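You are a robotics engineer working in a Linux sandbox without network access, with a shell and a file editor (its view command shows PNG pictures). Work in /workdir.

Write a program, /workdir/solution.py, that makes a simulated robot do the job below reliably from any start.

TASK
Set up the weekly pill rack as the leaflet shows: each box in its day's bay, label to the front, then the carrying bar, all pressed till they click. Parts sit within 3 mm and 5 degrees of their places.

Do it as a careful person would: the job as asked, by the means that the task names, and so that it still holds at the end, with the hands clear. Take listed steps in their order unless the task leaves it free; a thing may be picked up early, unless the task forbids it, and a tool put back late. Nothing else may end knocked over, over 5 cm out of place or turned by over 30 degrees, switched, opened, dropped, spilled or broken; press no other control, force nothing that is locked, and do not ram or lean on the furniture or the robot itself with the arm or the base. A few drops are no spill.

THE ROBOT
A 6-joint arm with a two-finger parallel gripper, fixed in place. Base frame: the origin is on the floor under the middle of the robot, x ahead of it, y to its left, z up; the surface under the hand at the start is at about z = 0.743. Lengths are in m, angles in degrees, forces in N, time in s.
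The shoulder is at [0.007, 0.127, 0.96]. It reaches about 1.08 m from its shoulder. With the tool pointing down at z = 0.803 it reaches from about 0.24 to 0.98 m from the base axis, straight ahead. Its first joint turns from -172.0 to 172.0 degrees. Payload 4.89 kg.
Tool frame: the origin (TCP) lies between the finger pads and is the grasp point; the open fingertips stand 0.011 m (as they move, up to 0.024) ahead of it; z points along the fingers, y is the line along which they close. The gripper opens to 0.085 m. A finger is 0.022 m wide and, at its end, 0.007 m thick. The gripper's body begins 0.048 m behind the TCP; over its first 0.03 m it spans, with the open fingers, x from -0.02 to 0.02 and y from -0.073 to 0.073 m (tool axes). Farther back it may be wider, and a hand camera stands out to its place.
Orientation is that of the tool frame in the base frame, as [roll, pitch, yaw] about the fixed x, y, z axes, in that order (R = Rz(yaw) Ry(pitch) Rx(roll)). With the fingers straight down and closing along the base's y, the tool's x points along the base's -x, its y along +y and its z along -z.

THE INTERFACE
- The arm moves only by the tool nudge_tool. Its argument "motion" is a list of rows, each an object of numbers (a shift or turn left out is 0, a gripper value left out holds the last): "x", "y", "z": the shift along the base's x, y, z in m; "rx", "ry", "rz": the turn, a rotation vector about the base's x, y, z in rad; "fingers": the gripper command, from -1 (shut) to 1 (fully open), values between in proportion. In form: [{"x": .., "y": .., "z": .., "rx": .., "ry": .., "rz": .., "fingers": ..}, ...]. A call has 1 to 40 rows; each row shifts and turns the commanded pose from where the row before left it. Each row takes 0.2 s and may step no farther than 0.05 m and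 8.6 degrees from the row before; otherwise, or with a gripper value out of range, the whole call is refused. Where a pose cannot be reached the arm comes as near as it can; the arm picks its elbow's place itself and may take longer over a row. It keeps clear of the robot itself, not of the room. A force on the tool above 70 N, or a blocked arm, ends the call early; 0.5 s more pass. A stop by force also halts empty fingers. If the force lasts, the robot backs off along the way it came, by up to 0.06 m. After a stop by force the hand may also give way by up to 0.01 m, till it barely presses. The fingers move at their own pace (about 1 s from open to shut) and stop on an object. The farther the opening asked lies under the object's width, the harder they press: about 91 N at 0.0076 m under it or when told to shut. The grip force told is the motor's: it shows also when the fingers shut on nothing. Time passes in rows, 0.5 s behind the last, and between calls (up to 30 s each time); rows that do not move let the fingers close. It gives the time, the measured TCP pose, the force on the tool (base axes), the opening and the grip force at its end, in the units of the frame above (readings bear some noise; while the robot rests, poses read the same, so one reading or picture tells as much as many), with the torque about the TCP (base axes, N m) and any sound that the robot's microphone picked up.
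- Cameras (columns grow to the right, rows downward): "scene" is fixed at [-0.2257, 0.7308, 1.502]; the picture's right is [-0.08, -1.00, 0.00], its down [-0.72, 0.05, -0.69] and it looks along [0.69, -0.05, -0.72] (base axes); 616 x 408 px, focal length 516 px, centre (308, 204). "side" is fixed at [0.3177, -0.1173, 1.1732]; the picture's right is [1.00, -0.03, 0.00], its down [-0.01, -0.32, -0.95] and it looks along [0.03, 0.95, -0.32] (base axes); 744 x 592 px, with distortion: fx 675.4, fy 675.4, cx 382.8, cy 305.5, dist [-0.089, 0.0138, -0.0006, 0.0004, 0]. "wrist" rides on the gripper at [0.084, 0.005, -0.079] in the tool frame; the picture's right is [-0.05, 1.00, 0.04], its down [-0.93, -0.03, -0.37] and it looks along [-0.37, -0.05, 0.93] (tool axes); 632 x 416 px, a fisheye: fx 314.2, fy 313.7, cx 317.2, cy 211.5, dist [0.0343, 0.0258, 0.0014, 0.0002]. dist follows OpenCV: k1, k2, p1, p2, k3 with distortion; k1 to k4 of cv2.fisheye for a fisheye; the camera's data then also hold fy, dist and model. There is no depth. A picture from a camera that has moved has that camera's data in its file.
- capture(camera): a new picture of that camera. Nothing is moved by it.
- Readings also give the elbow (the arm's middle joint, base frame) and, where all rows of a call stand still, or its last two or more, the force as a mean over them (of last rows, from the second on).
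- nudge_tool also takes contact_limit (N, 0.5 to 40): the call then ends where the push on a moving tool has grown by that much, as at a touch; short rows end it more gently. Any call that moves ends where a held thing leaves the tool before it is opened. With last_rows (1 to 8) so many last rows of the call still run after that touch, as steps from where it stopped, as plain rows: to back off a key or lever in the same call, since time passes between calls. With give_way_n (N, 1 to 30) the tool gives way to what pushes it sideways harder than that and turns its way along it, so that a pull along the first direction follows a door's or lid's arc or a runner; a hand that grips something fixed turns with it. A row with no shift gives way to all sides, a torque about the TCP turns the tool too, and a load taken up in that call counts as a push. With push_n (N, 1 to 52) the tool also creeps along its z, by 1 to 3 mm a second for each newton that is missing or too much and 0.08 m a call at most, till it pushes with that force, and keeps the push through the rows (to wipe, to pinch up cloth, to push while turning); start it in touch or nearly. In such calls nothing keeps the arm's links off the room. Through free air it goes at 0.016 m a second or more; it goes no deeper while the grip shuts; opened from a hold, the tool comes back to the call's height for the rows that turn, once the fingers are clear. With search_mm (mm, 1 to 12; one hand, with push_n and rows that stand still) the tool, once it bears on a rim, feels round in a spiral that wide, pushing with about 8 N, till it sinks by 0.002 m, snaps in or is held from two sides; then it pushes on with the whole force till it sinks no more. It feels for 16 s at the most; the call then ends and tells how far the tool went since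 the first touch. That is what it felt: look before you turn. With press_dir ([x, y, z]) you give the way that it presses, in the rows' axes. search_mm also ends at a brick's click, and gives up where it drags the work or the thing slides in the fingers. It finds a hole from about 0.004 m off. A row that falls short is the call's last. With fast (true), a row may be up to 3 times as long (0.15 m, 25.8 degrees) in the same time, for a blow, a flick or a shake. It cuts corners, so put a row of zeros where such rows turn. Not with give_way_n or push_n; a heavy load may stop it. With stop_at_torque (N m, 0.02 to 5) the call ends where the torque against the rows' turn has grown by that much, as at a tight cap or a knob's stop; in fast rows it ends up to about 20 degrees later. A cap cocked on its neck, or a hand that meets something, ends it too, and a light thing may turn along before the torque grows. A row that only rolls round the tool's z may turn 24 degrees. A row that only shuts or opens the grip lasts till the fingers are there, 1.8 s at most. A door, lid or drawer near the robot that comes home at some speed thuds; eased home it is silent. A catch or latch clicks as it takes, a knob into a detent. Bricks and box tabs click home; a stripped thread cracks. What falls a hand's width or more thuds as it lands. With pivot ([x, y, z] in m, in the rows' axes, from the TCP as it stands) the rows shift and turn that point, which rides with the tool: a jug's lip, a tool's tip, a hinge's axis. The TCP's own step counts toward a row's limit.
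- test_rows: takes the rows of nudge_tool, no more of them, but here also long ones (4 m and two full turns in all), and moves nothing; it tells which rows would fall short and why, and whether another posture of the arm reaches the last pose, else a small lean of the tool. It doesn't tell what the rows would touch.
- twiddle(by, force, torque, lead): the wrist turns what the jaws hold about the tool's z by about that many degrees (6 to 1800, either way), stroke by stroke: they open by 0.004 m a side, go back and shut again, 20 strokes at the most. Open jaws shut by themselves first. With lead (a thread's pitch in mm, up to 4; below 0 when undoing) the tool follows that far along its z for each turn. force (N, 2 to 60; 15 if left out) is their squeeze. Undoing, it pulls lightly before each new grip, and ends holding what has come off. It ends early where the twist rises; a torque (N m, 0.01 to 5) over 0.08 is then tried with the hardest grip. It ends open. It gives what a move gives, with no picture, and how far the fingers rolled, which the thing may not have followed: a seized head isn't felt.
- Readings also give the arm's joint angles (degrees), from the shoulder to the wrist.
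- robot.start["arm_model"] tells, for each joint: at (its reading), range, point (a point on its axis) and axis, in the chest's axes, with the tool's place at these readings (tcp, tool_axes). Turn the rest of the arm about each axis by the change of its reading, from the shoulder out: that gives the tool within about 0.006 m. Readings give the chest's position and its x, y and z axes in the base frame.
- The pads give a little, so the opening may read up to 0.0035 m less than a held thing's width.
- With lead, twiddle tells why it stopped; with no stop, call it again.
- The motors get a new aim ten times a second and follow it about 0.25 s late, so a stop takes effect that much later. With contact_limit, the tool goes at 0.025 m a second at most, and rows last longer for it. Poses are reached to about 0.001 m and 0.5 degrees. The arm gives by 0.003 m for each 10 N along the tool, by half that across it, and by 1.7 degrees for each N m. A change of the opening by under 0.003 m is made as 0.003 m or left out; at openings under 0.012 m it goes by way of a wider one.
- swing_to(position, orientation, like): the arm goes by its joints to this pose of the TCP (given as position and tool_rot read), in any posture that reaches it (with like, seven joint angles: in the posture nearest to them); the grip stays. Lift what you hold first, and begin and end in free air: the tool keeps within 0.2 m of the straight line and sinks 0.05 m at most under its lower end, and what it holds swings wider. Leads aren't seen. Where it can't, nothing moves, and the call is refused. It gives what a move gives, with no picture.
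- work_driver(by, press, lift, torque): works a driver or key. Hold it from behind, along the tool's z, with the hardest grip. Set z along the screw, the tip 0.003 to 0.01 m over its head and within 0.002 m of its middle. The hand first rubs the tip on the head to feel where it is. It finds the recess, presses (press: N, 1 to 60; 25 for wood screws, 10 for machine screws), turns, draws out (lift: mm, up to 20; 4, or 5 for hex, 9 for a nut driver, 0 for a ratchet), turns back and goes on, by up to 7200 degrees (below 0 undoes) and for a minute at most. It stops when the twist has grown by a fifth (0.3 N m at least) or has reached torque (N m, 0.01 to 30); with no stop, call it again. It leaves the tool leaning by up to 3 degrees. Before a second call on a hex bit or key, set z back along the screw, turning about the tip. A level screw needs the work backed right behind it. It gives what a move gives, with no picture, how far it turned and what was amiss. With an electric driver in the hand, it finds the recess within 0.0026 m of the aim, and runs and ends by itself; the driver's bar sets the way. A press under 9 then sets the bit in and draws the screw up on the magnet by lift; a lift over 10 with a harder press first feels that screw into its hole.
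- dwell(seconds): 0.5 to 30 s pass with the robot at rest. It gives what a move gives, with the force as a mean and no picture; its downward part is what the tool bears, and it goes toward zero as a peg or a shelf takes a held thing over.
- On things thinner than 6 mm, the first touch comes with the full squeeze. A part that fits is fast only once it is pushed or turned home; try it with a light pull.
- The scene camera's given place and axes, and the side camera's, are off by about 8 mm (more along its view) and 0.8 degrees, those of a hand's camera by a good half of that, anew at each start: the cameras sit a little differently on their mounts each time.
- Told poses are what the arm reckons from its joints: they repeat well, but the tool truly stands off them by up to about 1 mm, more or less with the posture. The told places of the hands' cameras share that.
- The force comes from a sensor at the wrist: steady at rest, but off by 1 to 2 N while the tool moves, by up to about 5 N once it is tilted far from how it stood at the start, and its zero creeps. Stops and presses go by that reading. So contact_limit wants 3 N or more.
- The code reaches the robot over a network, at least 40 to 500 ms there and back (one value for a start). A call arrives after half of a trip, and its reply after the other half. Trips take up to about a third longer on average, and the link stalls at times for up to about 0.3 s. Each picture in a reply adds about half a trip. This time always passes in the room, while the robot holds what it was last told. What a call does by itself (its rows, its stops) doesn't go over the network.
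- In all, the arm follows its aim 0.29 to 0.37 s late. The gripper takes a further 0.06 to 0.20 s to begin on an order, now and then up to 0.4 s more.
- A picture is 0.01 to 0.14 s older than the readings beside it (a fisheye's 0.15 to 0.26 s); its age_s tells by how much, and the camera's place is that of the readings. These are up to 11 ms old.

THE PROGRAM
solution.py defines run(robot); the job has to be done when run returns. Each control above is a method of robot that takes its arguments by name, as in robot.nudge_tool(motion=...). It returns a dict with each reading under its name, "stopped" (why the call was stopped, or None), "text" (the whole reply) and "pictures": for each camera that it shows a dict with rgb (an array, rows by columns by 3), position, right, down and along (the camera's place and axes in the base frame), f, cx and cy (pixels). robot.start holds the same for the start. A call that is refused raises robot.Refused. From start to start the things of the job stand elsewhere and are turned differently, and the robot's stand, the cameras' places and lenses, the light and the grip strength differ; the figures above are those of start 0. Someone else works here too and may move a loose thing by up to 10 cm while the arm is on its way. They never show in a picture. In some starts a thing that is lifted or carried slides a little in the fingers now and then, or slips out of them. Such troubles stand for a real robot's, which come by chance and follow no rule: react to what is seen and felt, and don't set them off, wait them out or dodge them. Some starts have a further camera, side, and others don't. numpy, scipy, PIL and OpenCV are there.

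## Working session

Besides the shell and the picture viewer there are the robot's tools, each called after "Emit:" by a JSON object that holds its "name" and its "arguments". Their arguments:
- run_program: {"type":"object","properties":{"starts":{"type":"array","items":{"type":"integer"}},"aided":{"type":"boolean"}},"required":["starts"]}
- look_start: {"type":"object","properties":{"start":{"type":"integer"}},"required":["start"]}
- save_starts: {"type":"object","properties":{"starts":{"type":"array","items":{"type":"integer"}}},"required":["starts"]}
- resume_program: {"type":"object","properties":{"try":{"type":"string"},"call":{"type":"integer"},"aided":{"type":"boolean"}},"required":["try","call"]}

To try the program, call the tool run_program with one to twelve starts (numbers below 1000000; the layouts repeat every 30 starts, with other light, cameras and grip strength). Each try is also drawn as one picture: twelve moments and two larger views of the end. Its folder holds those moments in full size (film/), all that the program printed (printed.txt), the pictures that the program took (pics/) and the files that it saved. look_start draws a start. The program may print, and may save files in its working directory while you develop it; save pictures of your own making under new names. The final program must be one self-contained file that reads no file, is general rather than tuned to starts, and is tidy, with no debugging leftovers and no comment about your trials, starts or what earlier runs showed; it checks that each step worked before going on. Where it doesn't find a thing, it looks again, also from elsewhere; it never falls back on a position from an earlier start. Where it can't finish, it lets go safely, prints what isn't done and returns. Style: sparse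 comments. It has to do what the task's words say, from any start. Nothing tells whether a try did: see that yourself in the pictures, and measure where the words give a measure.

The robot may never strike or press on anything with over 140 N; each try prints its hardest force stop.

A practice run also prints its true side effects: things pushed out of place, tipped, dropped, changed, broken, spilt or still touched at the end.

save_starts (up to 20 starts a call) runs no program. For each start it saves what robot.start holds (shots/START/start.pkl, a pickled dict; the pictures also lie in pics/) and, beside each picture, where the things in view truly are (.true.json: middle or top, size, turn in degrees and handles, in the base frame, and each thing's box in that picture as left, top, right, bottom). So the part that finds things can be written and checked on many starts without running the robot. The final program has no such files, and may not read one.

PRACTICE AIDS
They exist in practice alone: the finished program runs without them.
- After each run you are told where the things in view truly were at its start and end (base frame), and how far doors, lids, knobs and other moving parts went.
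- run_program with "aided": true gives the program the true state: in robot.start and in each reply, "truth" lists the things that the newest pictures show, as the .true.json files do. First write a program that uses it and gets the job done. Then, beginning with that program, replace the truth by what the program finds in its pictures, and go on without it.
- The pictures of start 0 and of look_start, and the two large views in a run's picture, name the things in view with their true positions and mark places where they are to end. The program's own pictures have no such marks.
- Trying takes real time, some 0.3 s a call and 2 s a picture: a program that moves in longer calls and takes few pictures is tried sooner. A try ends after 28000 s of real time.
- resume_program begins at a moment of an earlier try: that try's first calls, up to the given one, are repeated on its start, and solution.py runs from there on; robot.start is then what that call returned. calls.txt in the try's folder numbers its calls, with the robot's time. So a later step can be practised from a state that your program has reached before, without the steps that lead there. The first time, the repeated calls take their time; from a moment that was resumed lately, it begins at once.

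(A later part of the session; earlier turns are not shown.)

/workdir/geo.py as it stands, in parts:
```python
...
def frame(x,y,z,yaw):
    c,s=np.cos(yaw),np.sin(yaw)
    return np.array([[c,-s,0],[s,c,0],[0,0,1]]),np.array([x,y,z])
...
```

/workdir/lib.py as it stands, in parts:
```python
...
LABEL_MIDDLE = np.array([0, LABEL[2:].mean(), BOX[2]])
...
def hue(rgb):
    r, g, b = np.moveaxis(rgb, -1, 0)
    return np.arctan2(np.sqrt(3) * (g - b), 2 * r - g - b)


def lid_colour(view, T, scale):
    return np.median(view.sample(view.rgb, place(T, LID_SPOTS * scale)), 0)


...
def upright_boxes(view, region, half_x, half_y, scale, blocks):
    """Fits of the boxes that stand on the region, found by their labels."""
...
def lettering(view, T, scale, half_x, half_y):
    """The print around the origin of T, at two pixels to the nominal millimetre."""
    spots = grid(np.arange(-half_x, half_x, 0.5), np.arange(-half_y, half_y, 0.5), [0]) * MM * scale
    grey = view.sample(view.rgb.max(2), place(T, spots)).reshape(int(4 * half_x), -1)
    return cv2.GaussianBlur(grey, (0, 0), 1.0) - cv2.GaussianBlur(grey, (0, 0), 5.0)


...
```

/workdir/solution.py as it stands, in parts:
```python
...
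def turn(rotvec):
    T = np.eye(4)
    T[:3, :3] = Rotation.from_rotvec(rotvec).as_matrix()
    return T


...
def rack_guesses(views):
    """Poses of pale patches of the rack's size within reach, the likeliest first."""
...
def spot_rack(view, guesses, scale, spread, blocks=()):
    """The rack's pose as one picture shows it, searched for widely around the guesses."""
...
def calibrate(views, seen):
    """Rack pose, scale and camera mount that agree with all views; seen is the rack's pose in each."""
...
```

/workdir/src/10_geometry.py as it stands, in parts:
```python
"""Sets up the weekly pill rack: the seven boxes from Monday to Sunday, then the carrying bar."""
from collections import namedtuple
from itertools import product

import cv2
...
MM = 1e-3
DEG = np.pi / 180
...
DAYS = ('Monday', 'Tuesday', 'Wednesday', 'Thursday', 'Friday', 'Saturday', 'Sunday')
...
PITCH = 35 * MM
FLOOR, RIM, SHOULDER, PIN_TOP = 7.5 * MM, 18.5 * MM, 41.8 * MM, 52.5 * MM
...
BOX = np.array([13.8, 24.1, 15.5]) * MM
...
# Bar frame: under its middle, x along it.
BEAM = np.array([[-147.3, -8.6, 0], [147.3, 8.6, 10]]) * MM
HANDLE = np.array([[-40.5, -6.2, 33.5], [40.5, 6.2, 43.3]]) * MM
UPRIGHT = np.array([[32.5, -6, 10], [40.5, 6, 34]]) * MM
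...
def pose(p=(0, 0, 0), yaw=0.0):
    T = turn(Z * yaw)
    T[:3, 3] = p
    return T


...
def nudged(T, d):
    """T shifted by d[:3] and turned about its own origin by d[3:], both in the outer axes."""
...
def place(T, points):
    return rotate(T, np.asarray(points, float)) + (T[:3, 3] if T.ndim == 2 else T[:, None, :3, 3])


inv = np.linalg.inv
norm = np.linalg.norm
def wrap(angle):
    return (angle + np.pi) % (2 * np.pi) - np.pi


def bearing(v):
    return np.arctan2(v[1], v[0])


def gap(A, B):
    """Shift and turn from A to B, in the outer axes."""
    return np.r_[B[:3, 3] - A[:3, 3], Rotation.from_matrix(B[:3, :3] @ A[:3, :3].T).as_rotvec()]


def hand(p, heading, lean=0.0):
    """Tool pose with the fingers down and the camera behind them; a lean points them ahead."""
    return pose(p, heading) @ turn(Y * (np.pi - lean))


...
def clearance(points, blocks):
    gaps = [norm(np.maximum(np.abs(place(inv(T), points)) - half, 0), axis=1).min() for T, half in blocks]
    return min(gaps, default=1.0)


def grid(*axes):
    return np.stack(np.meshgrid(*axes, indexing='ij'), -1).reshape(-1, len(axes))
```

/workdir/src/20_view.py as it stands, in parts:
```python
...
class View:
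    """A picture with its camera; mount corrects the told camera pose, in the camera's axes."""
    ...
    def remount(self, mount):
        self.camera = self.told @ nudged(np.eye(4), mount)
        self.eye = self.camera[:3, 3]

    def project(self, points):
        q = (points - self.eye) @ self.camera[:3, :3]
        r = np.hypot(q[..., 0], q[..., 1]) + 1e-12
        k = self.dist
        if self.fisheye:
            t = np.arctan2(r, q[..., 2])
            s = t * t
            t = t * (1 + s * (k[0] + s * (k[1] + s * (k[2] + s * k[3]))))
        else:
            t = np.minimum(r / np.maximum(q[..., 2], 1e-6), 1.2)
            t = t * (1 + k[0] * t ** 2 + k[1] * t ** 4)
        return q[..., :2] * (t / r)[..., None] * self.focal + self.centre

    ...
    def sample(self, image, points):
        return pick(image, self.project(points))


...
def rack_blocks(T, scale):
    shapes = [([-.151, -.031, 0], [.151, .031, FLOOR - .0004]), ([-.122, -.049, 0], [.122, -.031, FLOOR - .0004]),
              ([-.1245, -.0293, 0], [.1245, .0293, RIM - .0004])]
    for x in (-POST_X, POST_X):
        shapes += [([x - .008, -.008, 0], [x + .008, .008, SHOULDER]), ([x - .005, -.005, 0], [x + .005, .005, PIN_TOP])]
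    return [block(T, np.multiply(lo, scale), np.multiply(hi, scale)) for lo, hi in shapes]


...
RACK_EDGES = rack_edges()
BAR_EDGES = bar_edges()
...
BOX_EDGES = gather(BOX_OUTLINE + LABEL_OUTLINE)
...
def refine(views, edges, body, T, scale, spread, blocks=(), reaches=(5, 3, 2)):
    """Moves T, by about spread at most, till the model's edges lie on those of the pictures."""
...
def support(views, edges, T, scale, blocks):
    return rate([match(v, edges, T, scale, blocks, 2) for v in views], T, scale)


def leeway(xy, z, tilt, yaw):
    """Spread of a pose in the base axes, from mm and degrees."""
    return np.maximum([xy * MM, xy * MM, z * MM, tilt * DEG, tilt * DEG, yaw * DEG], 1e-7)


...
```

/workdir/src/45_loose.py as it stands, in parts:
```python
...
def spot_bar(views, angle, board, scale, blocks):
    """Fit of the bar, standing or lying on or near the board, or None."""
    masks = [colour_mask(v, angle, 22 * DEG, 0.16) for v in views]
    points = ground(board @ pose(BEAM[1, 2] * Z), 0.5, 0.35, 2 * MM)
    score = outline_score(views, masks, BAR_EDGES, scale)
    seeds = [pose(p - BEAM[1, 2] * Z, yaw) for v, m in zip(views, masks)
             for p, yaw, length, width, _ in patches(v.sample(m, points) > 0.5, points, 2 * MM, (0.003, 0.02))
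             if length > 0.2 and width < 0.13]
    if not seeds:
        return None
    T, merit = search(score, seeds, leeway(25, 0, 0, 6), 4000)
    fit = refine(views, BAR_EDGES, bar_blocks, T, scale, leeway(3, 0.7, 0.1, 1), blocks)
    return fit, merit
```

View /workdir/tmp/a.png

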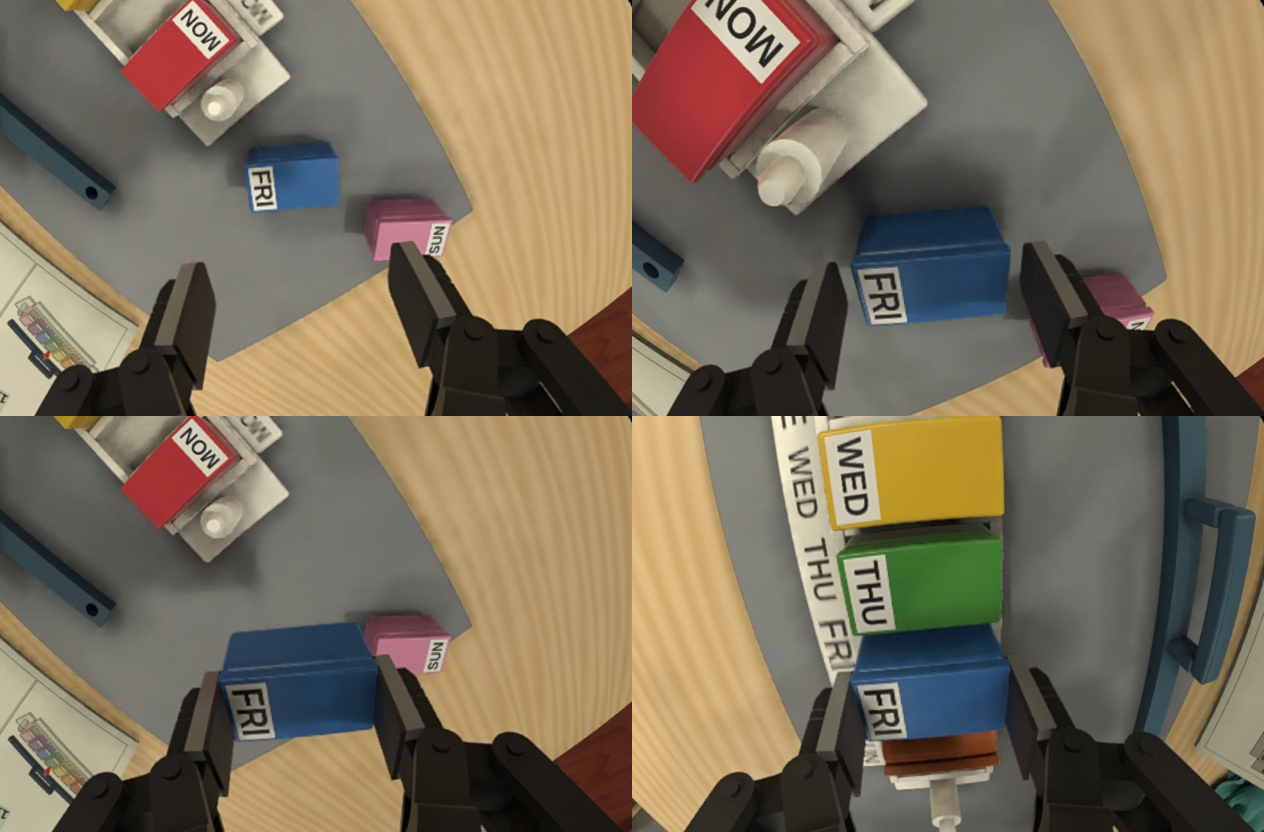

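```bash
cd /workdir && python3 - <<'EOF'
import re
p='src/10_geometry.py'; s=open(p).read()
s=s.replace("BEAM = np.array([[-147.3, -8.6, 0], [147.3, 8.6, 10]]) * MM","BEAM = np.array([[-147.3, -8.45, 0], [147.3, 8.45, 10.6]]) * MM")
s=s.replace("HANDLE = np.array([[-40.5, -6.2, 33.5], [40.5, 6.2, 43.3]]) * MM","HANDLE = np.array([[-41.7, -5.9, 32.9], [41.7, 5.9, 42.4]]) * MM")
s=s.replace("from collections import namedtuple\n","from collections import namedtuple\nfrom copy import copy\n")
open(p,'w').write(s)
p='src/20_view.py'; s=open(p).read()
s=s.replace('''    def project(self, points):''','''    def within(self, T):
        """The same view, placed in the frame T."""
        view, back = copy(self), inv(T)
        view.told, view.fingers = back @ self.camera, [(back @ F, half) for F, half in self.fingers]
        view.remount(np.zeros(6))
        return view

    def project(self, points):''')
open(p,'w').write(s)
p='src/45_loose.py'; s=open(p).read()
s=s.replace("    return fit, merit\n","    return fit if merit > 0.3 and fit.support > 0.6 else None\n")
open(p,'w').write(s)
EOF
cat > src/60_arm.py <<'EOF'
# ---------------------------------------------------------------- the arm

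class Setback(Exception):
    """A step did not work out."""


def fingertip(opening):
    """How far the fingertips stand ahead of the TCP."""
    return np.sqrt(0.057 ** 2 - (opening / 2 - 0.00625) ** 2) - 0.033


class Arm:
    def __init__(self, robot):
        self.robot = robot
        self.mount, self.balance = np.zeros(6), 1.0
        self.holding = False
        self.clicks = 0
        self.read(robot.start)
        self.camera = inv(self.tool) @ View(robot.start['pictures']['wrist']).told

    def read(self, reply):
        self.tool = pose(reply['position'])
        self.tool[:3, :3] = Rotation.from_euler('xyz', reply['tool_rot'], degrees=True).as_matrix()
        self.opening, self.grip, self.force = reply['gripper_width'], reply['grasp_force'], np.array(reply['force'])
        self.clicks += any(word in str(reply.get('heard')) for word in ('snap', 'click'))

    def nudge(self, rows, **options):
        """Runs the rows and tells whether they ran to their end."""
        before = self.opening
        reply = self.robot.nudge_tool(motion=rows, **options)
        self.read(reply)
        if self.holding and ('left the tool' in str(reply['stopped']) or self.grip < 3 and self.opening < before):
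            self.holding = False
            raise Setback('it slipped out of the fingers')
        return not reply['stopped']

    def shift(self, d, step=0.04, rest=2, **options):
        count = int(np.clip(np.ceil(max(norm(d[:3]) / step, norm(d[3:]) / 0.14)), 1, 36))
        row = dict(zip(('x', 'y', 'z', 'rx', 'ry', 'rz'), map(float, d / count)))
        return self.nudge([row] * count + [{}] * rest, **options)

    def move(self, T, step=0.04):
        """Moves through free air; wide turns pass with the camera on the robot's side."""
        if norm(gap(self.tool, T)[3:]) > 120 * DEG:
            middle = (self.tool[:3, 3] + T[:3, 3]) / 2
            self.shift(gap(self.tool, hand(middle, bearing(middle))), step, rest=0)
        if not self.shift(gap(self.tool, T), step, rest=3) or norm(gap(self.tool, T)[:3]) > 0.01:
            raise Setback('the arm did not get there')

    def settle(self, T):
        for _ in range(4):
            d = gap(self.tool, T)
            if norm(d[:2]) < 0.35 * MM and abs(d[2]) < MM and abs(d[5]) < 0.2 * DEG:
                break
            self.shift(d)

    def feel(self, T, limit=4):
        """Moves slowly and tells whether something was touched on the way."""
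        return not self.shift(gap(self.tool, T), 0.004, contact_limit=limit)

    def open(self, width):
        self.holding = False
        self.nudge([{'fingers': float(np.clip(width / 0.0425 - 1, -1, 1))}, {}])

    def grasp(self, width):
        self.open(width - 4.5 * MM)
        if self.grip < 8 or abs(self.opening - width) > 3.5 * MM:
            self.open(self.opening + 0.01)
            raise Setback('the fingers did not get hold of it')
        self.holding = True

    def unload(self):
        self.shift(Z * max(self.force[2] - 2, 0) * 0.45 * MM, 0.005)

    def rise(self, height):
        if self.tool[2, 3] < height - 3 * MM:
            self.shift(Z * (height - self.tool[2, 3]), 0.015, rest=3)

    def look(self):
        picture = self.robot.capture(camera='wrist')['pictures']['wrist']
        return View(picture, self.mount, self.tool, self.opening, self.balance)

    def look_at(self, target, heading, distance, lean=0.0):
        T = hand(np.zeros(3), heading, lean)
        self.move(nudged(T, target - place(T @ self.camera, np.array([0, -0.17, 0.985]) * distance)))
        return self.look()

    def hull(self, opening):
        """Points on the fingers, the gripper's body and the camera, in the tool frame."""
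        y, tip = opening / 2, fingertip(opening - 0.012)
        side = np.r_[grid(np.linspace(-.011, .011, 5), [y, y + .007], np.linspace(-.015, tip, 8)),
                     grid([-.011, 0, .011], [y + .014], [-.015]),
                     grid(np.linspace(-.02, .02, 5), [y, y + .011, y + .022], [-.028]),
                     grid(np.linspace(-.02, .02, 5), np.linspace(0, y / 2 + .052, 8), [-.048, -.078])]
        camera = self.camera[:3, 3] + grid([-.03, 0, .03], [-.03, 0, .03], [-.03, .01])
        return np.r_[side, side * [1, -1, 1], camera, grid([-.065, -.04], [-.04, 0, .04], [-.078, -.12, -.2])]


EOF
cat > src/70_job.py <<'EOF'
# ---------------------------------------------------------------- the job

BAR = 7
NAMES = [f'the {day} box' for day in DAYS] + ['the carrying bar']
HUES = np.array([4, 29, 52, 115, -142, -81, -18, -150]) * DEG
CARRY = 0.062
SAFE = 0.105


class Job:
    def __init__(self, robot):
        self.arm = Arm(robot)
        self.rack, self.scale = None, 1.0
        self.parts = {}
        self.done = set()

    @property
    def ahead(self):
        return bearing(self.rack[:3, 1])

    def seat(self, part):
        return self.rack @ pose(self.scale * (SHOULDER * Z if part == BAR else (part - 3) * PITCH * X + (FLOOR + BOX[2]) * Z))

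    def blocks(self, without=None):
        out = rack_blocks(self.rack, self.scale)
        for part, T in self.parts.items():
            if part != without:
                out += (bar_blocks if part == BAR else box_blocks)(self.seat(part) if part in self.done else T, self.scale)
        return out

    def loaded_rack(self, T, scale):
        move = T @ inv(self.rack)
        return rack_blocks(T, scale) + [b for part in self.done for b in (bar_blocks if part == BAR else box_blocks)(move @ self.seat(part), scale)]

    def find_rack(self):
        arm = self.arm
        guess = rack_guesses([View(p) for p in arm.robot.start['pictures'].values()])[0]
        view = arm.look_at(place(guess, [0, .03, 0]), bearing(guess[:3, 1]), 0.43)
        T = spot_rack(view, [g @ pose(0.009 * Y) for g in rack_guesses([view])[:2] or [guess]], 1.0, leeway(12, 35, 0, 2)).pose
        views, seen = [], []
        for x, heading, distance, lean in ((0, 90, .26, 0), (0, 90, .2, 30), (-.03, 0, .2, 25), (0, 0, .2, -15),
                                           (0, 180, .2, -15), (.03, 180, .2, 25), (0, 90, .2, 0)):
            T = pose(T[:3, 3], bearing(T[:3, 0]))
            views.append(arm.look_at(place(T, [x, 0, RIM]), bearing(T[:3, 0]) + heading * DEG, distance, lean * DEG))
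            seen.append(spot_rack(views[-1], [T], 1.0, leeway(20, 20, 0, 1.5)).pose)
            T = seen[0]
        fit, self.scale, arm.mount = calibrate(views, seen)
        self.rack = fit.pose
        note('rack', fit.support, self.scale, arm.mount * 1000)
        grey = np.median(views[0].sample(views[0].rgb, place(self.rack, grid(np.linspace(-.1, .1, 40), [.045, .055], [0]))), 0)
        arm.balance = grey.mean() / grey
        self.strip = [lettering(views[-1], self.rack @ pose(self.scale * np.array([(day - 3) * PITCH, -0.0408, FLOOR])), self.scale, 17, 8)
                      for day in range(7)]

    def check_rack(self):
        view = self.arm.look_at(place(self.rack, RIM * Z), self.ahead, 0.2)
        fit = refine([view], RACK_EDGES, self.loaded_rack, self.rack, self.scale, leeway(2, 0, 0, 1))
        note('check rack', fit.support, fit.count, self.show(self.rack, fit.pose))
        if fit.support < 0.6:
            raise Setback('the rack is not where it was')
        self.rack = fit.pose
        return view

    def show(self, A, B):
        d = gap(np.eye(4), inv(A) @ B)
        return np.r_[d[:3] / MM, d[3:] / DEG]

    def day_of(self, view, T):
        label = lettering(view, T @ pose(LABEL_MIDDLE * self.scale), self.scale * 0.78, 14, 6)
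        text = np.array([cv2.matchTemplate(s, label, cv2.TM_CCOEFF_NORMED).max() for s in self.strip])
        colour = np.abs(wrap(hue(lid_colour(view, T, self.scale)) - HUES[:7]))
        score = text - np.clip(colour - 12 * DEG, 0, 0.3)
        note('  day', score.argmax(), np.sort(score)[::-1][:2], text.argmax(), colour.argmin())
        return int(score.argmax())

    def sight_boxes(self, p, distance, radius):
        view = self.arm.look_at(p, self.ahead, distance)
        region = pose([*p[:2], self.rack[2, 3]])
        found = {}
        for fit in upright_boxes(view, region, radius, radius, self.scale, self.loaded_rack(self.rack, self.scale)):
            day = self.day_of(view, fit.pose)
            if day not in self.done:
                found.setdefault(day, fit.pose)
        self.parts.update(found)
        return view, found

    def sight_bar(self):
        view = self.arm.look_at(place(self.rack, [0, .11, .02]), self.ahead, 0.26)
        fit = spot_bar([view], HUES[BAR], self.rack, self.scale, self.blocks(BAR))
        if fit:
            self.parts[BAR] = fit.pose
        return view, fit

    def survey(self):
        self.sight_boxes(place(self.rack, [-.22, .04, .02]), 0.26, 0.2)
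        self.sight_bar()
        self.sight_boxes(place(self.rack, [.22, .04, .02]), 0.26, 0.2)

    def locate(self, part):
        for _ in range(2):
            if part in self.parts:
                view, found = self.sight_bar() if part == BAR else self.sight_boxes(self.parts[part][:3, 3], 0.19, 0.1)
                if found and (part == BAR or part in found):
                    return view
            self.survey()
        raise Setback('it is nowhere to be seen')

    def model(self, part):
        return (BAR_EDGES, bar_blocks) if part == BAR else (BOX_EDGES, box_blocks)

    def grip_pose(self, part):
        T = self.parts[part]
        heading = bearing(T[:3, 0])
        heading += np.pi * (np.cos(heading - self.ahead) < 0)
        if part == BAR:
            return hand(place(T, 0.042 * self.scale * Z), heading), 0.0125 * self.scale
        return hand(T[:3, 3] + 0.0215 * Z, heading), 0.0493 * self.scale

    def pick_up(self, part):
        arm = self.arm
        views = [self.locate(part)]
        G, width = self.grip_pose(part)
        arm.open(width + 0.013)
        arm.move(nudged(G, 0.06 * Z))
        views.append(arm.look())
        fit = refine(views, *self.model(part), self.parts[part], self.scale, leeway(3, 3, 0.2, 3), self.blocks(part))
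        last = support(views[-1:], self.model(part)[0], fit.pose, self.scale, self.blocks(part) + self.model(part)[1](fit.pose, self.scale))
        note(' above', fit.support, last.support, last.count, self.show(self.parts[part], fit.pose))
        if last.support < 0.5:
            raise Setback('it is no longer there')
        self.parts[part] = fit.pose
        truth_note(self, part, fit.pose)
        G, width = self.grip_pose(part)
        note(' clearance', clearance(place(G, arm.hull(width + 0.013)), self.blocks(part)) * 1000)
        if arm.feel(G):
            raise Setback('the hand met something')
        arm.settle(G)
        arm.grasp(width)
        held = inv(arm.tool) @ fit.pose
        note(' grasped', arm.opening / self.scale * 1000, arm.grip, held[:3, 3] * 1000)
        held[:3, :3] = (inv(G) @ pose(yaw=bearing(fit.pose[:3, 0])))[:3, :3]
        held[1, 3] = 0
        return held

    def in_hand(self, part, view, held):
        spread = np.array([4 * MM, 0.5 * MM, 4 * MM, 0.3 * DEG, 5 * DEG, 0.3 * DEG])
        fit = refine([view.within(view.tool)], *self.model(part), held, self.scale, spread, reaches=(10, 5, 3, 2))
        note(' in hand', fit.support, fit.count, gap(held, fit.pose)[:3] / MM, gap(held, fit.pose)[3:] / DEG)
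        truth_note(self, part, view.tool @ held)
        return fit

    def insert(self, part, held):
        arm = self.arm
        first = self.in_hand(part, arm.look(), held)
        lift = CARRY + 0.01 * (part == BAR)
        arm.move(nudged(arm.tool, lift * Z), 0.015)
        home = self.seat(part)
        if part == BAR and home[:3, 0] @ self.parts[part][:3, 0] < 0:
            home = home @ pose(yaw=np.pi)
        target = home @ inv(held)
        arm.move(nudged(target, (arm.tool[2, 3] - target[2, 3]) * Z), 0.02)
        view = arm.look()
        self.in_hand(part, view, held)
        fit = refine([view], RACK_EDGES, self.loaded_rack, self.rack, self.scale, leeway(2, 0, 0, 1), self.model(part)[1](arm.tool @ held, self.scale))
        note(' rack at hover', fit.support, fit.count, self.show(self.rack, fit.pose))
        arm.move(nudged(target, 0.017 * Z), 0.01)
        arm.settle(nudged(target, 0.017 * Z))
        self.in_hand(part, arm.look(), held)
        touched = arm.feel(nudged(target, -0.004 * Z))
        note(' lowered', touched, self.show(home, arm.tool @ held), arm.force)
        if arm.tool[2, 3] - target[2, 3] > 0.005:
            arm.nudge([{}] * 6, push_n=12, search_mm=4)
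            note(' searched', self.show(home, arm.tool @ held), arm.force)
            arm.unload()
        arm.open(arm.opening + 0.012)

    def press(self, part, clicks):
        arm = self.arm
        top = place(self.seat(part), self.scale * (0.0437 if part == BAR else BOX[2]) * Z)
        heading = self.ahead if part == BAR else bearing(-arm.tool[:3, 0])
        above = hand(top + (fingertip(0) + 0.012) * Z, heading)
        arm.rise(above[2, 3])
        arm.open(0.004)
        arm.move(above)
        arm.feel(nudged(above, -0.018 * Z))
        note(' touch', (arm.tool[2, 3] - above[2, 3] + 0.012) * 1000)
        for force in (20, 30, 38, 45, 52):
            arm.nudge([{}] * 6, push_n=force)
            note(' press', force, arm.force, (arm.tool[2, 3] - above[2, 3] + 0.012) * 1000, arm.clicks - clicks)
            if arm.clicks > clicks:
                break
        arm.unload()
        arm.rise(max(self.rack[2, 3] + SAFE, above[2, 3] + 0.02))
        arm.open(0.085)
        if arm.clicks == clicks:
            note(' NO CLICK')

    def fit_part(self, part):
        held = self.pick_up(part)
        clicks = self.arm.clicks
        self.insert(part, held)
        self.press(part, clicks)
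        self.done.add(part)
        view = self.check_rack()
        fit = refine([view], *self.model(part), self.seat(part), self.scale, leeway(2, 2, 0.5, 2), self.blocks(part))
        note(' seated', fit.support, fit.count, self.show(self.seat(part), fit.pose))


def run(robot):
    job = Job(robot)
    job.find_rack()
    job.survey()
    for part in range(8):
        note(NAMES[part])
        for _ in range(2):
            try:
                job.fit_part(part)
                break
            except Setback as e:
                print('SETBACK', NAMES[part], e)
                job.arm.rise(job.rack[2, 3] + SAFE)
                job.arm.open(0.085)
EOF
cat > rec.py <<'EOF'


import pickle as _pk
_run = run
_LOG = []
np.set_printoptions(suppress=True, linewidth=200, precision=2)


def note(*a):
    print(f'[{len(_LOG) - 1}]', *[round(float(x), 2) if isinstance(x, (float, np.floating)) else x for x in a])


def truth_note(job, part, T):
    key = 'car' if part == BAR else DAYS[part][:3].lower()
    for t in _LOG[-1][2].get('truth') or []:
        if t['name'][:3] == key:
            c = place(T, Z * 0.0219 * job.scale) if part == BAR else T[:3, 3]
            note('   truth-est (tool axes)', (np.array(t['centre']) - c) @ job.arm.tool[:3, :3] * 1000, t['tilt'])


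class _Rec:
    def __init__(self, robot):
        self._r = robot; self.start = robot.start; self.Refused = robot.Refused
        _LOG.append(('start', {}, robot.start))

    def __getattr__(self, name):
        def f(**kw):
            r = getattr(self._r, name)(**kw)
            _LOG.append((name, kw, r))
            if r.get('heard'): note('   heard', r['heard'])
            return r
        return f


def run(robot):
    try:
        _run(_Rec(robot))
    finally:
        _pk.dump(_LOG, open('log.pkl', 'wb'))
EOF
cat src/*.py rec.py > solution.py; python3 -c "import solution"; df -h /workdir | tail -1
```

```text
/dev/vda        252G  1.9G   80G   3% /
```

Emit:
{"name": "run_program", "arguments": {"starts": [0], "aided": true}}

```text
start 0: the program crashed; ended at 35 s after 18 calls; force stops 0; side effects: none; picture: runs/007_start0/film.png
truly, at the start (base frame, m): monday pill box middle [0.313, 0.891, 0.767], turned 117.0 degrees; tuesday pill box middle [0.17, 0.872, 0.767], turned -29.0 degrees; wednesday pill box middle [0.601, 0.621, 0.767], turned -50.0 degrees; thursday pill box middle [0.251, 0.937, 0.767], turned -112.0 degrees; friday pill box middle [0.218, 0.815, 0.767], turned 77.0 degrees; saturday pill box middle [0.635, 0.564, 0.767], turned -32.0 degrees; sunday pill box middle [0.596, 0.52, 0.767], turned -127.0 degrees; carrying bar middle [0.501, 0.769, 0.773], turned 141.0 degrees
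truly, at the end (base frame, m): monday pill box middle [0.313, 0.891, 0.767], turned 117.0 degrees; tuesday pill box middle [0.17, 0.872, 0.767], turned -29.0 degrees; wednesday pill box middle [0.601, 0.621, 0.767], turned -50.0 degrees; thursday pill box middle [0.251, 0.937, 0.767], turned -112.0 degrees; friday pill box middle [0.218, 0.815, 0.767], turned 77.0 degrees; saturday pill box middle [0.635, 0.564, 0.767], turned -32.0 degrees; sunday pill box middle [0.596, 0.52, 0.767], turned -127.0 degrees; carrying bar middle [0.501, 0.769, 0.773], turned 141.0 degrees; grey project board middle [0.428, 0.717, 0.747], turned -41.0 degrees; weighted week rack middle [0.39, 0.674, 0.777], turned -41.0 degrees; pill rack leaflet middle [0.567, 0.975, 0.875], turned -51.0 degrees
[17] rack 0.98 1.0 [ 4.82  0.26  1.1   1.15 -0.31  9.82]
Traceback (most recent call last):
  File "solution.py", line 878, in run
    _run(_Rec(robot))
    ~~~~^^^^^^^^^^^^^
  File "solution.py", line 831, in run
    job.survey()
    ~~~~~~~~~~^^
  File "solution.py", line 714, in survey
    self.sight_boxes(place(self.rack, [-.22, .04, .02]), 0.26, 0.2)
    ~~~~~~~~~~~~~~~~^^^^^^^^^^^^^^^^^^^^^^^^^^^^^^^^^^^^^^^^^^^^^^^
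  File "solution.py", line 696, in sight_boxes
    view = self.arm.look_at(p, self.ahead, distance)
  File "solution.py", line 606, in look_at
    self.move(nudged(T, target - place(T @ self.camera, np.array([0, -0.17, 0.985]) * distance)))
    ~~~~~~~~~^^^^^^^^^^^^^^^^^^^^^^^^^^^^^^^^^^^^^^^^^^^^^^^^^^^^^^^^^^^^^^^^^^^^^^^^^^^^^^^^^^^^
  File "solution.py", line 569, in move
    raise Setback('the arm did not get there')
<run_path>.Setback: the arm did not get there
```

```bash
cd /workdir && python3 -c "
import pickle
L=pickle.load(open('runs/007_start0/log.pkl','rb'))
print(L[-1][1]['motion'][0],len(L[-1][1]['motion'])); print(L[-1][2]['text'][:900]); print(L[-3][2]['text'][:500]); print(L[0][2]['arm_model'])
"
```

```text
{'x': -0.025337415033474475, 'y': 0.028702542175774764, 'z': 0.010013765657124696, 'rx': -0.00038240939701719, 'ry': -0.0004384429407053617, 'rz': -0.0022974166522860564} 9
time: 34.5
position: [0.2852, 0.8684, 0.9402]
tool_rot: [-180.0, 0.3, -131.5]
force: [0.6, 0.8, -0.2]
moment: [-0.09, 0.1, 0.02]
gripper_width: 0.0852
grasp_force: 0.1
joint angles: [66.9, 73.7, 0.0, 1.2, 75.1, 90.1, 18.4]
elbow: [0.2131, 0.3779, 1.08]
out of reach, approached as far as the arm can: row 6 (row 6: joint 3 at its end (1 is at the shoulder); short by 0.021 m and 0.0 degrees)
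joints allow a turn about the tool's z of: [150.0, -190.0]
chest position: [0.0001, -0.0002, 0.9601]
chest axes: [[1.0, 0.0001, 0.0], [-0.0001, 1.0, 0.0], [0.0, 0.0, 1.0]]
time: 31.8
position: [0.4253, 0.7128, 0.8864]
tool_rot: [179.8, 0.0, -130.7]
force: [0.1, 0.2, -0.1]
mean force: [0.25, 0.2, -0.19]
moment: [-0.03, 0.01, 0.0]
gripper_width: 0.0852
grasp_force: 0.2
joint angles: [53.2, 47.9, 0.0, 59.4, 107.3, 89.8, 3.9]
elbow: [0.2432, 0.2572, 1.2451]
joints allow a turn about the tool's z of: [170.0, -180.0]
chest position: [0.0001, -0.0002, 0.9601]
chest axes: [[1.0, 0.0, 0.0], [0.0, 1.0, 0.0], [0.0, 0.0, 1.0]]
{'at': [22.72, 4.51, 0.0, 94.58, 99.06, 90.0, 22.74], 'range': [[-170.0, 170.0], [-95.0, 112.0], [0.0, 0.0], [2.0, 164.0], [-66.0, 273.0], [-170.0, 170.0], [-175.0, 175.0]], 'point': [[0.06, 0.0, 0.0], [0.0067, 0.1273, 0.0], [0.0067, 0.1273, 0.0], [0.0882, 0.0194, 0.4237], [0.4452, 0.1689, 0.3617], [0.3961, 0.286, 0.3617], [0.4883, 0.3246, 0.2616]], 'axis': [[0.0, 0.0, 1.0], [-0.3862, 0.9224, 0.0], [0.0, 0.0, 0.0], [-0.3862, 0.9224, 0.0], [0.3862, -0.9224, 0.0], [-0.9224, -0.3862, 0.0007], [-0.0006, -0.0003, -1.0]], 'slides': [False, False, False, False, False, False, False], 'tcp': [0.4882, 0.3246, 0.1196], 'tool_axes': [[-1.0, 0.0004, 0.0006], [0.0004, 1.0, -0.0003], [-0.0006, -0.0003, -1.0]]}
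```

```bash
cd /workdir && cat > t_reach.py <<'EOF'
from solution import *
import json,glob
def stretch(T):
    W=T[:3,3]-0.242*T[:3,2]-[0.06,0,0.96]
    q=bearing(W)-np.arcsin(0.134/norm(W[:2]))
    n=np.array([-np.sin(q),np.cos(q),0])
    u=np.cross(T[:3,2],n); u/=norm(u)
    return norm(W-0.1*u-0.134*n)
print(stretch(hand([0.2852, 0.8684, 0.9402],0)))
for s in range(30):
    tr={}
    for f in glob.glob(f'shots/{s}/pics/*.true.json'):
        for t in json.load(open(f))['things']: tr[t['name'][:3]]=t
    out=[]
    for k in 'mon tue wed thu fri sat sun car'.split():
        if k not in tr: out.append('   ?  '); continue
        t=tr[k]; p=np.array(t['centre'])+Z*(.022+.065)
        best=None
        for lean in range(0,46,5):
            if min(stretch(hand(p,t['yaw']*DEG+a,lean*DEG)) for a in (0,np.pi))<0.807: best=lean;break
        out.append(f'{stretch(hand(p,0)):.3f}/{best}')
    l=tr.get('pil'); R=pose(tr['wei']['centre'],tr['wei']['yaw']*DEG)
    print(s,*out, place(inv(R),l['centre']) if l else '', (l['yaw']-tr['wei']['yaw'],l['size']) if l else '')
EOF
python3 t_reach.py
```

```text
0.8178252850731618Traceback (most recent call last):
  File "/workdir/t_reach.py", line 22, in <module>
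    l=tr.get('pil'); R=pose(tr['wei']['centre'],tr['wei']['yaw']*DEG)
                            ~~^^^^^^^
KeyError: 'wei'
```

```bash
cd /workdir && sed -i "s/    l=tr.get('pil'); R=.*/    l=tr.get('pil') if 'wei' in tr else None; R=pose(tr['wei']['centre'],tr['wei']['yaw']*DEG) if l else 0/" t_reach.py && python3 t_reach.py; ls shots/0/pics
```

```text
0.8178252850731618
0 0.828/10 0.781/0 0.725/0 0.858/15 0.732/0 0.707/0 0.649/0 0.789/0  
1 0.671/0 0.751/0 0.825/20 0.713/0 0.740/0 0.827/5 0.762/0 0.800/0  
2 0.684/0 0.787/0 0.635/0 0.750/0 0.624/0 0.759/0 0.736/0 0.738/0  
3 0.760/0 0.595/0 0.708/0 0.770/0 0.655/0 0.687/0 0.660/0 0.721/0  
4 0.632/0 0.707/0 0.820/15 0.773/0 0.781/0 0.748/0 0.680/0 0.789/0  
5 0.717/0 0.559/0 0.666/0 0.593/0 0.665/0 0.618/0 0.686/0 0.675/0  
6 0.647/0 0.678/0 0.586/0 0.703/0 0.684/0 0.714/0 0.565/0 0.688/0  
7 0.729/0 0.623/0 0.725/0 0.695/0 0.752/0 0.805/0 0.813/5 0.739/0  
8 0.745/0 0.803/0 0.742/0 0.698/0 0.660/0 0.731/0 0.854/15 0.783/0  
9 0.694/0 0.793/0 0.742/0 0.792/0 0.651/0 0.826/None 0.663/0 0.769/0  
10 0.738/0 0.675/0 0.713/0 0.577/0 0.692/0 0.761/0 0.624/0 0.732/0  
11 0.709/0 0.747/0 0.641/0 0.728/0 0.630/0 0.710/0 0.600/0 0.705/0  
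12 0.725/0 0.701/0 0.762/0 0.620/0 0.683/0 0.794/0 0.692/0 0.719/0  
13 0.604/0 0.717/0 0.728/0 0.651/0 0.547/0 0.675/0 0.688/0 0.674/0  
14 0.724/0 0.835/10 0.689/0 0.709/0 0.821/5 0.775/0 0.767/0 0.800/0  
15 0.808/5 0.641/0 0.710/0 0.706/0 0.759/0 0.570/0 0.720/0 0.718/0  
16 0.832/15 0.792/0 0.702/0 0.709/0 0.593/0 0.685/0 0.722/0 0.756/0  
17 0.654/0 0.631/0 0.716/0 0.593/0 0.714/0 0.633/0 0.568/0 0.691/0  
18 0.692/0 0.706/0 0.690/0 0.690/0 0.817/5 0.789/0 0.574/0 0.745/0  
19 0.628/0 0.746/0 0.649/0 0.546/0 0.672/0 0.768/0 0.647/0 0.711/0  
20 0.794/0 0.698/0 0.706/0 0.584/0 0.722/0 0.786/0 0.697/0 0.748/0  
21 0.813/5 0.655/0 0.709/0 0.755/0 0.865/25 0.765/0 0.728/0 0.779/0  
22 0.766/0 0.732/0 0.714/0 0.690/0 0.787/0 0.648/0 0.815/5 0.781/0  
23 0.684/0 0.655/0 0.652/0 0.722/0 0.646/0 0.538/0 0.791/0 0.702/0  
24 0.589/0 0.710/0 0.659/0 0.703/0 0.620/0 0.626/0 0.724/0 0.690/0  
25 0.721/0 0.749/0 0.629/0 0.769/0 0.660/0 0.668/0 0.751/0 0.729/0  
26 0.720/0 0.690/0 0.606/0 0.790/0 0.836/15 0.717/0 0.690/0 0.756/0  
27 0.760/0 0.629/0 0.714/0 0.787/0 0.691/0 0.689/0 0.804/0 0.759/0  
28 0.717/0 0.750/0 0.820/5 0.826/10 0.756/0 0.741/0 0.663/0 0.785/0  
29 0.639/0 0.732/0 0.704/0 0.568/0 0.779/0 0.671/0 0.691/0 0.729/0  
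000_scene.json
000_scene.png
000_scene.true.json
000_side.json
000_side.png
000_side.true.json
000_wrist.json
000_wrist.png
000_wrist.true.json
```

```bash
cd /workdir && python3 - <<'EOF'
p='src/60_arm.py'; s=open(p).read()
s=s.replace('''class Arm:
''','''def posture(T):
    """For a tool pose: how much reach the arm has to spare, and the roll of its last joint."""
    wrist = place(T, -0.242 * Z) - [0.06, 0, 0.96]
    side = pose(yaw=bearing(wrist) - np.arcsin(0.134 / max(norm(wrist[:2]), 0.134)))[:3, 1]
    link = np.cross(T[:3, 2], side)
    link /= norm(link)
    return 0.81 - norm(wrist - 0.1 * link - 0.134 * side), bearing(-link @ T[:3, :3])


def reachable(T):
    spare, roll = posture(T)
    return spare > 0 and abs(roll) < 150 * DEG


def steps(d, step):
    return int(np.clip(np.ceil(max(norm(d[:3]) / step, norm(d[3:]) / 0.14)), 1, 36))


def row(d):
    return dict(zip(('x', 'y', 'z', 'rx', 'ry', 'rz'), map(float, d)))


class Arm:
''')
a=s.index('    def shift('); b=s.index('    def settle(')
s=s[:a]+'''    def shift(self, d, step=0.015, **options):
        count = steps(d, step)
        return self.nudge([row(d / count)] * count + [{}] * 2, **options)

    def move(self, T, step=0.035):
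        """Moves through free air, staying within reach and within the wrist's range."""
        if abs(posture(T)[1] - posture(self.tool)[1]) > 170 * DEG:
            middle = (self.tool[:3, 3] + T[:3, 3]) / 2
            self.sweep(hand(middle, bearing(middle)), step)
        if not self.sweep(T, step) or norm(gap(self.tool, T)[:3]) > 0.01:
            raise Setback('the arm did not get there')

    def sweep(self, T, step):
        d = gap(self.tool, T)
        way = [self.tool]
        for point in nudged(self.tool, np.linspace(0, 1, steps(d, step) + 1)[1:, None] * d):
            way.append(nudged(point, pose(yaw=bearing(point[:3, 3]))[:3, 0] * min(posture(point)[0] + 0.003, 0)))
        return self.nudge([row(gap(a, b)) for a, b in zip(way, way[1:])] + [{}] * 3)

'''+s[b:]
a=s.index('    def look_at('); b=s.index('    def hull(')
s=s[:a]+'''    def look_at(self, target, heading, distance, lean=0.0):
        for more in np.arange(0, 41, 4) * DEG:
            T = turn(more * np.cross(target, Z) / norm(target[:2])) @ hand(np.zeros(3), heading, lean)
            T = nudged(T, target - place(T @ self.camera, np.array([0, -0.17, 0.985]) * distance))
            T[2, 3] = max(T[2, 3], target[2] + 0.085)
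            if posture(T)[0] > 0.005:
                break
        self.move(T)
        return self.look()

'''+s[b:]
s=s.replace("self.shift(Z * (height - self.tool[2, 3]), 0.015, rest=3)","self.sweep(nudged(self.tool, Z * (height - self.tool[2, 3])), 0.015)")
open(p,'w').write(s)

p='src/70_job.py'; s=open(p).read()
a=s.index('    def grip_pose('); b=s.index('    def pick_up(')
s=s[:a]+'''    def grip_pose(self, part):
        T = self.parts[part]
        heading = bearing(T[:3, 0])
        heading += np.pi * (np.cos(heading - self.ahead) < 0)
        if part == BAR:
            return hand(place(T, 0.042 * self.scale * Z), heading), 0.0125 * self.scale
        for lean, a in product(np.arange(0, 30, 5) * DEG, (0, np.pi)):
            G = hand(T[:3, 3], heading + a, lean) @ pose(-0.0215 * Z)
            if reachable(nudged(G, CARRY * Z)):
                break
        return G, 0.0493 * self.scale

'''+s[b:]
open(p,'w').write(s)
EOF
cat src/*.py rec.py > solution.py; python3 -c "
from solution import *
print(posture(hand([0.4253, 0.7128, 0.8864],49.3*DEG))[1]/DEG, posture(hand([0.2852, 0.8684, 0.9402],48.5*DEG))[1]/DEG)
t=np.array([0.8,0,0.7]); print(turn(.3*np.cross(t,Z)/.8)@hand(np.zeros(3),0)-hand(np.zeros(3),0,.3))"
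```

```text
-3.934600671407787 -18.37169429835297
[[ 0.  0.  0.  0.]
 [ 0.  0.  0.  0.]
 [-0.  0.  0.  0.]
 [ 0.  0.  0.  0.]]
```

Emit:
{"name": "run_program", "arguments": {"starts": [0], "aided": true}}

```text
start 0: the program ran to its end; ended at 524 s after 284 calls; force stops 0; side effects: none; picture: runs/008_start0/film.png
truly, at the start (base frame, m): monday pill box middle [0.313, 0.891, 0.767], turned 117.0 degrees; tuesday pill box middle [0.17, 0.872, 0.767], turned -29.0 degrees; wednesday pill box middle [0.601, 0.621, 0.767], turned -50.0 degrees; thursday pill box middle [0.251, 0.937, 0.767], turned -112.0 degrees; friday pill box middle [0.218, 0.815, 0.767], turned 77.0 degrees; saturday pill box middle [0.635, 0.564, 0.767], turned -32.0 degrees; sunday pill box middle [0.596, 0.52, 0.767], turned -127.0 degrees; carrying bar middle [0.501, 0.769, 0.773], turned 141.0 degrees
truly, at the end (base frame, m): monday pill box middle [0.318, 0.752, 0.774], turned -41.0 degrees; tuesday pill box middle [0.344, 0.728, 0.774], turned -41.0 degrees; wednesday pill box middle [0.37, 0.705, 0.774], turned -41.0 degrees; thursday pill box middle [0.397, 0.682, 0.774], turned -41.0 degrees; friday pill box middle [0.423, 0.659, 0.774], turned -41.0 degrees; saturday pill box middle [0.449, 0.636, 0.774], turned -41.0 degrees; sunday pill box middle [0.475, 0.613, 0.774], turned -41.0 degrees; carrying bar middle [0.397, 0.682, 0.814], turned 139.0 degrees; weighted week rack middle [0.391, 0.676, 0.777], turned -41.0 degrees; grey project board middle [0.428, 0.718, 0.747], turned -41.0 degrees; pill rack leaflet middle [0.567, 0.975, 0.875], turned -51.0 degrees
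6]  in hand 0.92 72 [-0.81 -0.27  0.71] [-0.53  0.33  0.16]
[186]    truth-est (tool axes) [ 0.08 -0.61 -0.61] 0
[186]  rack at hover 0.55 42 [ 0.48  0.39 -0.   -0.   -0.   -0.17]
[190]  in hand 0.78 59 [-2.93 -0.68  2.62] [-0.32 -0.31  0.18]
[190]    truth-est (tool axes) [-0.13  0.09 -0.  ] 0
[191]  lowered True [0.19 0.3  1.76 0.1  0.   0.08] [0.5 1.  0.8]
[196]  touch 2.07
[197]  press 20 [-5.6 -4.8 21.3] 1.77 0
[198]    heard snap
[198]  press 30 [-6.2 -8.6 29.9] 0.47 1
[203] check rack 0.6 73 [ 0.09 -0.01 -0.    0.    0.    0.01]
[203]  seated 0.86 63 [ 0.77  0.57 -0.96  0.14  0.37 -0.29]
[203] the Sunday box
[205]   day 6 [0.83 0.27] 6 6
[208]  above 0.94 0.92 94 [ 0.01 -0.15  0.17 -0.04 -0.19 -0.26]
[208]    truth-est (tool axes) [-0.21 -0.04 -0.59] 0
[208]  clearance 59.49
[214]  grasped 49.28 33.9 [ 0.25 -0.41 21.29]
[215]  in hand 0.89 55 [-1.76  0.37  1.64] [0.   0.42 0.05]
[215]    truth-est (tool axes) [-0.21 -0.45 -0.59] 0
[218]  in hand 0.97 62 [-1.01  0.17  0.57] [-0.12  0.86 -0.05]
[218]    truth-est (tool axes) [ 0.4  -0.17 -0.39] 0
[218]  rack at hover 1.0 36 [ 0.06  0.51  0.   -0.   -0.   -0.25]
[222]  in hand 0.87 60 [-0.9   0.34  0.8 ] [-0.12  0.88  0.12]
[222]    truth-est (tool axes) [-0.37 -0.29  0.01] 0
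[223]  lowered True [ 0.02  0.08  1.47 -0.   -0.1  -0.03] [1.2 1.1 1.4]
[228]  touch 1.97
[229]  press 20 [-5.7 -4.4 21.5] 1.77 0
[230]    heard snap
[230]  press 30 [-3.7 -3.2 25.8] 0.57 1
[235] check rack 0.5 51 [-0.18  0.52  0.   -0.   -0.   -0.09]
SETBACK the Sunday box the rack is not where it was
SETBACK the Sunday box it is nowhere to be seen
[253] the carrying bar
[258]  above 0.91 0.83 120 [-0.09 -0.11 -0.69  0.68 -0.07  0.05]
[258]    truth-est (tool axes) [ 0.05  0.07 -0.77] 0
[258]  clearance 74.09
[264]  grasped 12.85 37.7 [ 0.77 -0.13 42.28]
[265]  in hand 0.93 90 [-1.36 -0.35 -2.1 ] [ 0.33 -1.55  0.01]
[265]    truth-est (tool axes) [-0.1   0.13 -0.77] 0
[268]  in hand 0.88 84 [-0.22 -0.18 -2.21] [ 0.19 -0.19 -0.07]
[268]    truth-est (tool axes) [-0.97 -0.05 -0.36] 1
[268]  rack at hover 0.6 40 [ 0.08  0.71  0.   -0.    0.    0.15]
[272]  in hand 0.92 88 [ 0.04  0.06 -1.6 ] [ 0.15  0.29 -0.03]
[272]    truth-est (tool axes) [-0.7   0.   -0.46] 0
[273]  lowered True [ 0.2  -0.32  0.85  0.3  -0.   -0.03] [0.2 2.4 0.8]
[278]  touch 1.34
[279]    heard snap
[279]  press 20 [ 0.5 -2.3 19.3] -0.06 1
[284] check rack 0.65 55 [-0.14  0.53  0.    0.    0.   -0.02]
[284]  seated 0.9 265 [-0.14  0.21  0.43  0.25  0.05  0.08]
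```

```bash
cd /workdir && head -125 runs/008_start0/printed.txt | grep -v "truth-est"
```

```text
[16] rack 0.98 1.0 [4.51 0.25 1.07 1.17 1.36 7.74]
[18]   day 3 [0.85 0.21] 3 3
[18]   day 1 [0.87 0.22] 1 1
[18]   day 0 [0.81 0.43] 0 0
[18]   day 4 [ 0.9  -0.05] 4 4
[22]   day 6 [0.82 0.33] 6 6
[22]   day 2 [0.79 0.2 ] 2 2
[22]   day 5 [0.85 0.11] 5 5
[22] the Monday box
[24]   day 3 [0.83 0.26] 3 3
[24]   day 0 [0.87 0.49] 0 0
[27]  above 0.85 0.92 94 [ 0.11  0.42  0.62  0.01  0.18 -0.55]
[27]  clearance 31.65
[32]  grasped 49.28 33.2 [-0.18  0.09 21.57]
[33]  in hand 1.0 64 [-1.37  0.22  1.01] [-0.43  1.01  0.1 ]
[36]  in hand 0.88 56 [-1.25  0.05  1.38] [-0.32  1.04  0.03]
[36]  rack at hover 0.93 88 [-0.07  0.31 -0.   -0.    0.   -0.03]
[38]  in hand 0.91 58 [-1.48 -0.35  1.58] [-0.37  1.23  0.13]
[39]  lowered True [-0.11 -0.02  1.9  -0.1  -0.1   0.12] [0.8 0.1 1. ]
[44]  touch 2.17
[45]    heard snap
[45]  press 20 [-2.6 -4.7 19.4] 0.67 1
[50] check rack 0.97 211 [ 0.1   0.32 -0.   -0.    0.   -0.01]
[50]  seated 0.93 68 [-0.78  0.45 -0.9   0.06 -0.29  0.41]
[50] the Tuesday box
[52]   day 1 [0.91 0.22] 1 1
[52]   day 3 [0.83 0.28] 3 3
[52]   day 4 [ 0.91 -0.05] 4 4
[55]  above 0.98 0.97 99 [-0.05 -0.31  0.81 -0.22  0.24  0.06]
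[55]  clearance 34.32
[61]  grasped 49.28 33.8 [ 0.52  0.32 21.3 ]
[62]  in hand 0.99 76 [-1.03 -0.4   1.42] [-0.23  1.09 -0.01]
[65]  in hand 0.97 65 [-1.7  -0.16  1.82] [-0.39  1.38 -0.06]
[65]  rack at hover 0.9 73 [-0.28  0.15 -0.   -0.   -0.   -0.  ]
[71]  in hand 0.93 62 [-1.4  -0.11  1.92] [-0.56  1.77  0.15]
[72]  lowered True [-0.11 -0.22  2.37  0.3  -0.1  -0.05] [0.5 1.  1.2]
[77]  touch 1.97
[78]    heard snap
[78]  press 20 [-1.2 -2.8 19. ] 0.47 1
[83] check rack 0.92 182 [-0.13 -0.11 -0.    0.    0.    0.  ]
[83]  seated 0.99 72 [-0.61  0.41 -0.87 -0.1   0.24  0.28]
[83] the Wednesday box
[85]   day 5 [0.91 0.11] 5 5
[85]   day 2 [0.85 0.16] 2 2
[85]   day 6 [0.81 0.32] 6 6
[88]  above 0.96 0.98 100 [-0.02 -0.28  0.82 -0.24  0.   -0.43]
[88]  clearance 21.94
[91]  grasped 49.28 34.3 [ 0.29 -0.15 21.61]
[92]  in hand 1.0 63 [-1.12  0.35  1.52] [-0.02  0.69 -0.03]
[95]  in hand 0.97 69 [-0.91  0.03  1.48] [-0.19  0.8   0.02]
[95]  rack at hover 0.98 125 [-0.07  0.19  0.   -0.   -0.   -0.05]
[97]  in hand 0.97 70 [-0.9   0.26  1.7 ] [-0.04  1.05 -0.01]
[98]  lowered True [-0.34  0.21  2.46  0.1   0.    0.04] [0.3 1.1 0.7]
[103]  touch 1.87
[104]    heard snap
[104]  press 20 [-2.5 -4.7 19.2] 0.57 1
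[109] check rack 0.88 159 [ 0.07  0.22 -0.    0.    0.    0.03]
[109]  seated 0.93 68 [-0.35  0.6  -0.42  0.38  0.1   0.22]
[109] the Thursday box
[111]   day 3 [0.83 0.26] 3 3
[114]  above 0.86 0.83 85 [-0.33 -0.04 -0.62 -0.02 -0.15  0.08]
[114]  clearance 42.05
[120]  grasped 49.28 32.4 [ 0.31 -0.31 21.85]
[121]  in hand 0.97 59 [-0.69  0.34 -0.23] [-0.09 -1.54 -0.11]
[124]  in hand 1.0 59 [-0.93  0.   -0.55] [-0.21  0.19 -0.04]
[124]  rack at hover 0.94 119 [-0.31 -0.07  0.   -0.   -0.   -0.11]
[130]  in hand 0.93 56 [-0.59  0.21 -1.18] [-0.22 -0.41 -0.11]
[131]  lowered True [-0.05 -0.04  0.56  0.19 -0.2   0.07] [-0.1  1.5  1.9]
[136]  touch 2.07
[137]  press 20 [-3.7 -3.4 20.6] 1.57 0
[138]    heard snap
[138]  press 30 [-4.  -5.  28.8] 0.47 1
[143] check rack 0.76 127 [-0.    0.09 -0.    0.    0.    0.07]
[143]  seated 0.77 69 [-0.04 -0.11  1.44 -0.71  0.04 -1.04]
[143] the Friday box
[145]   day 4 [ 0.9  -0.05] 4 4
[148]  above 0.85 0.9 92 [ 0.18  0.15 -0.78 -0.09  0.16 -0.15]
[148]  clearance 27.91
[151]  grasped 49.28 34.0 [-0.35  0.12 21.78]
[152]  in hand 0.95 62 [-1.17 -0.39  0.87] [-0.37  1.24  0.08]
[155]  in hand 0.91 63 [-0.76 -0.31  0.46] [-0.45  0.88  0.13]
[155]  rack at hover 0.5 39 [ 0.07  0.14 -0.    0.   -0.   -0.21]
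[161]  in hand 0.94 60 [-0.76 -0.19  0.03] [-0.55  1.16  0.17]
[162]  lowered True [ 0.26  0.18  0.49  0.1  -0.1   0.05] [0.  0.8 1.7]
[167]  touch 1.87
[168]  press 20 [-3.7 -3.8 19.8] 1.47 0
[169]    heard snap
[169]  press 30 [-5.2 -5.9 30.5] 0.67 1
[174] check rack 0.72 104 [-0.18  0.15 -0.    0.    0.   -0.03]
[174]  seated 0.92 67 [ 0.88  0.67 -1.45  0.21  0.04 -0.42]
[174] the Saturday box
[176]   day 6 [0.82 0.24] 6 6
[176]   day 5 [0.92 0.1 ] 5 5
[179]  above 0.86 0.93 95 [-0.08 -0.41  0.6  -0.32  0.07  0.08]
[179]  clearance 6.08
[182]  grasped 49.28 33.0 [ 0.29  0.14 21.41]
[183]  in hand 0.99 66 [-1.54 -0.45  1.74] [-0.08  0.51  0.1 ]
[186]  in hand 0.92 72 [-0.81 -0.27  0.71] [-0.53  0.33  0.16]
[186]  rack at hover 0.55 42 [ 0.48  0.39 -0.   -0.   -0.   -0.17]
[190]  in hand 0.78 59 [-2.93 -0.68  2.62] [-0.32 -0.31  0.18]
[191]  lowered True [0.19 0.3  1.76 0.1  0.   0.08] [0.5 1.  0.8]
```

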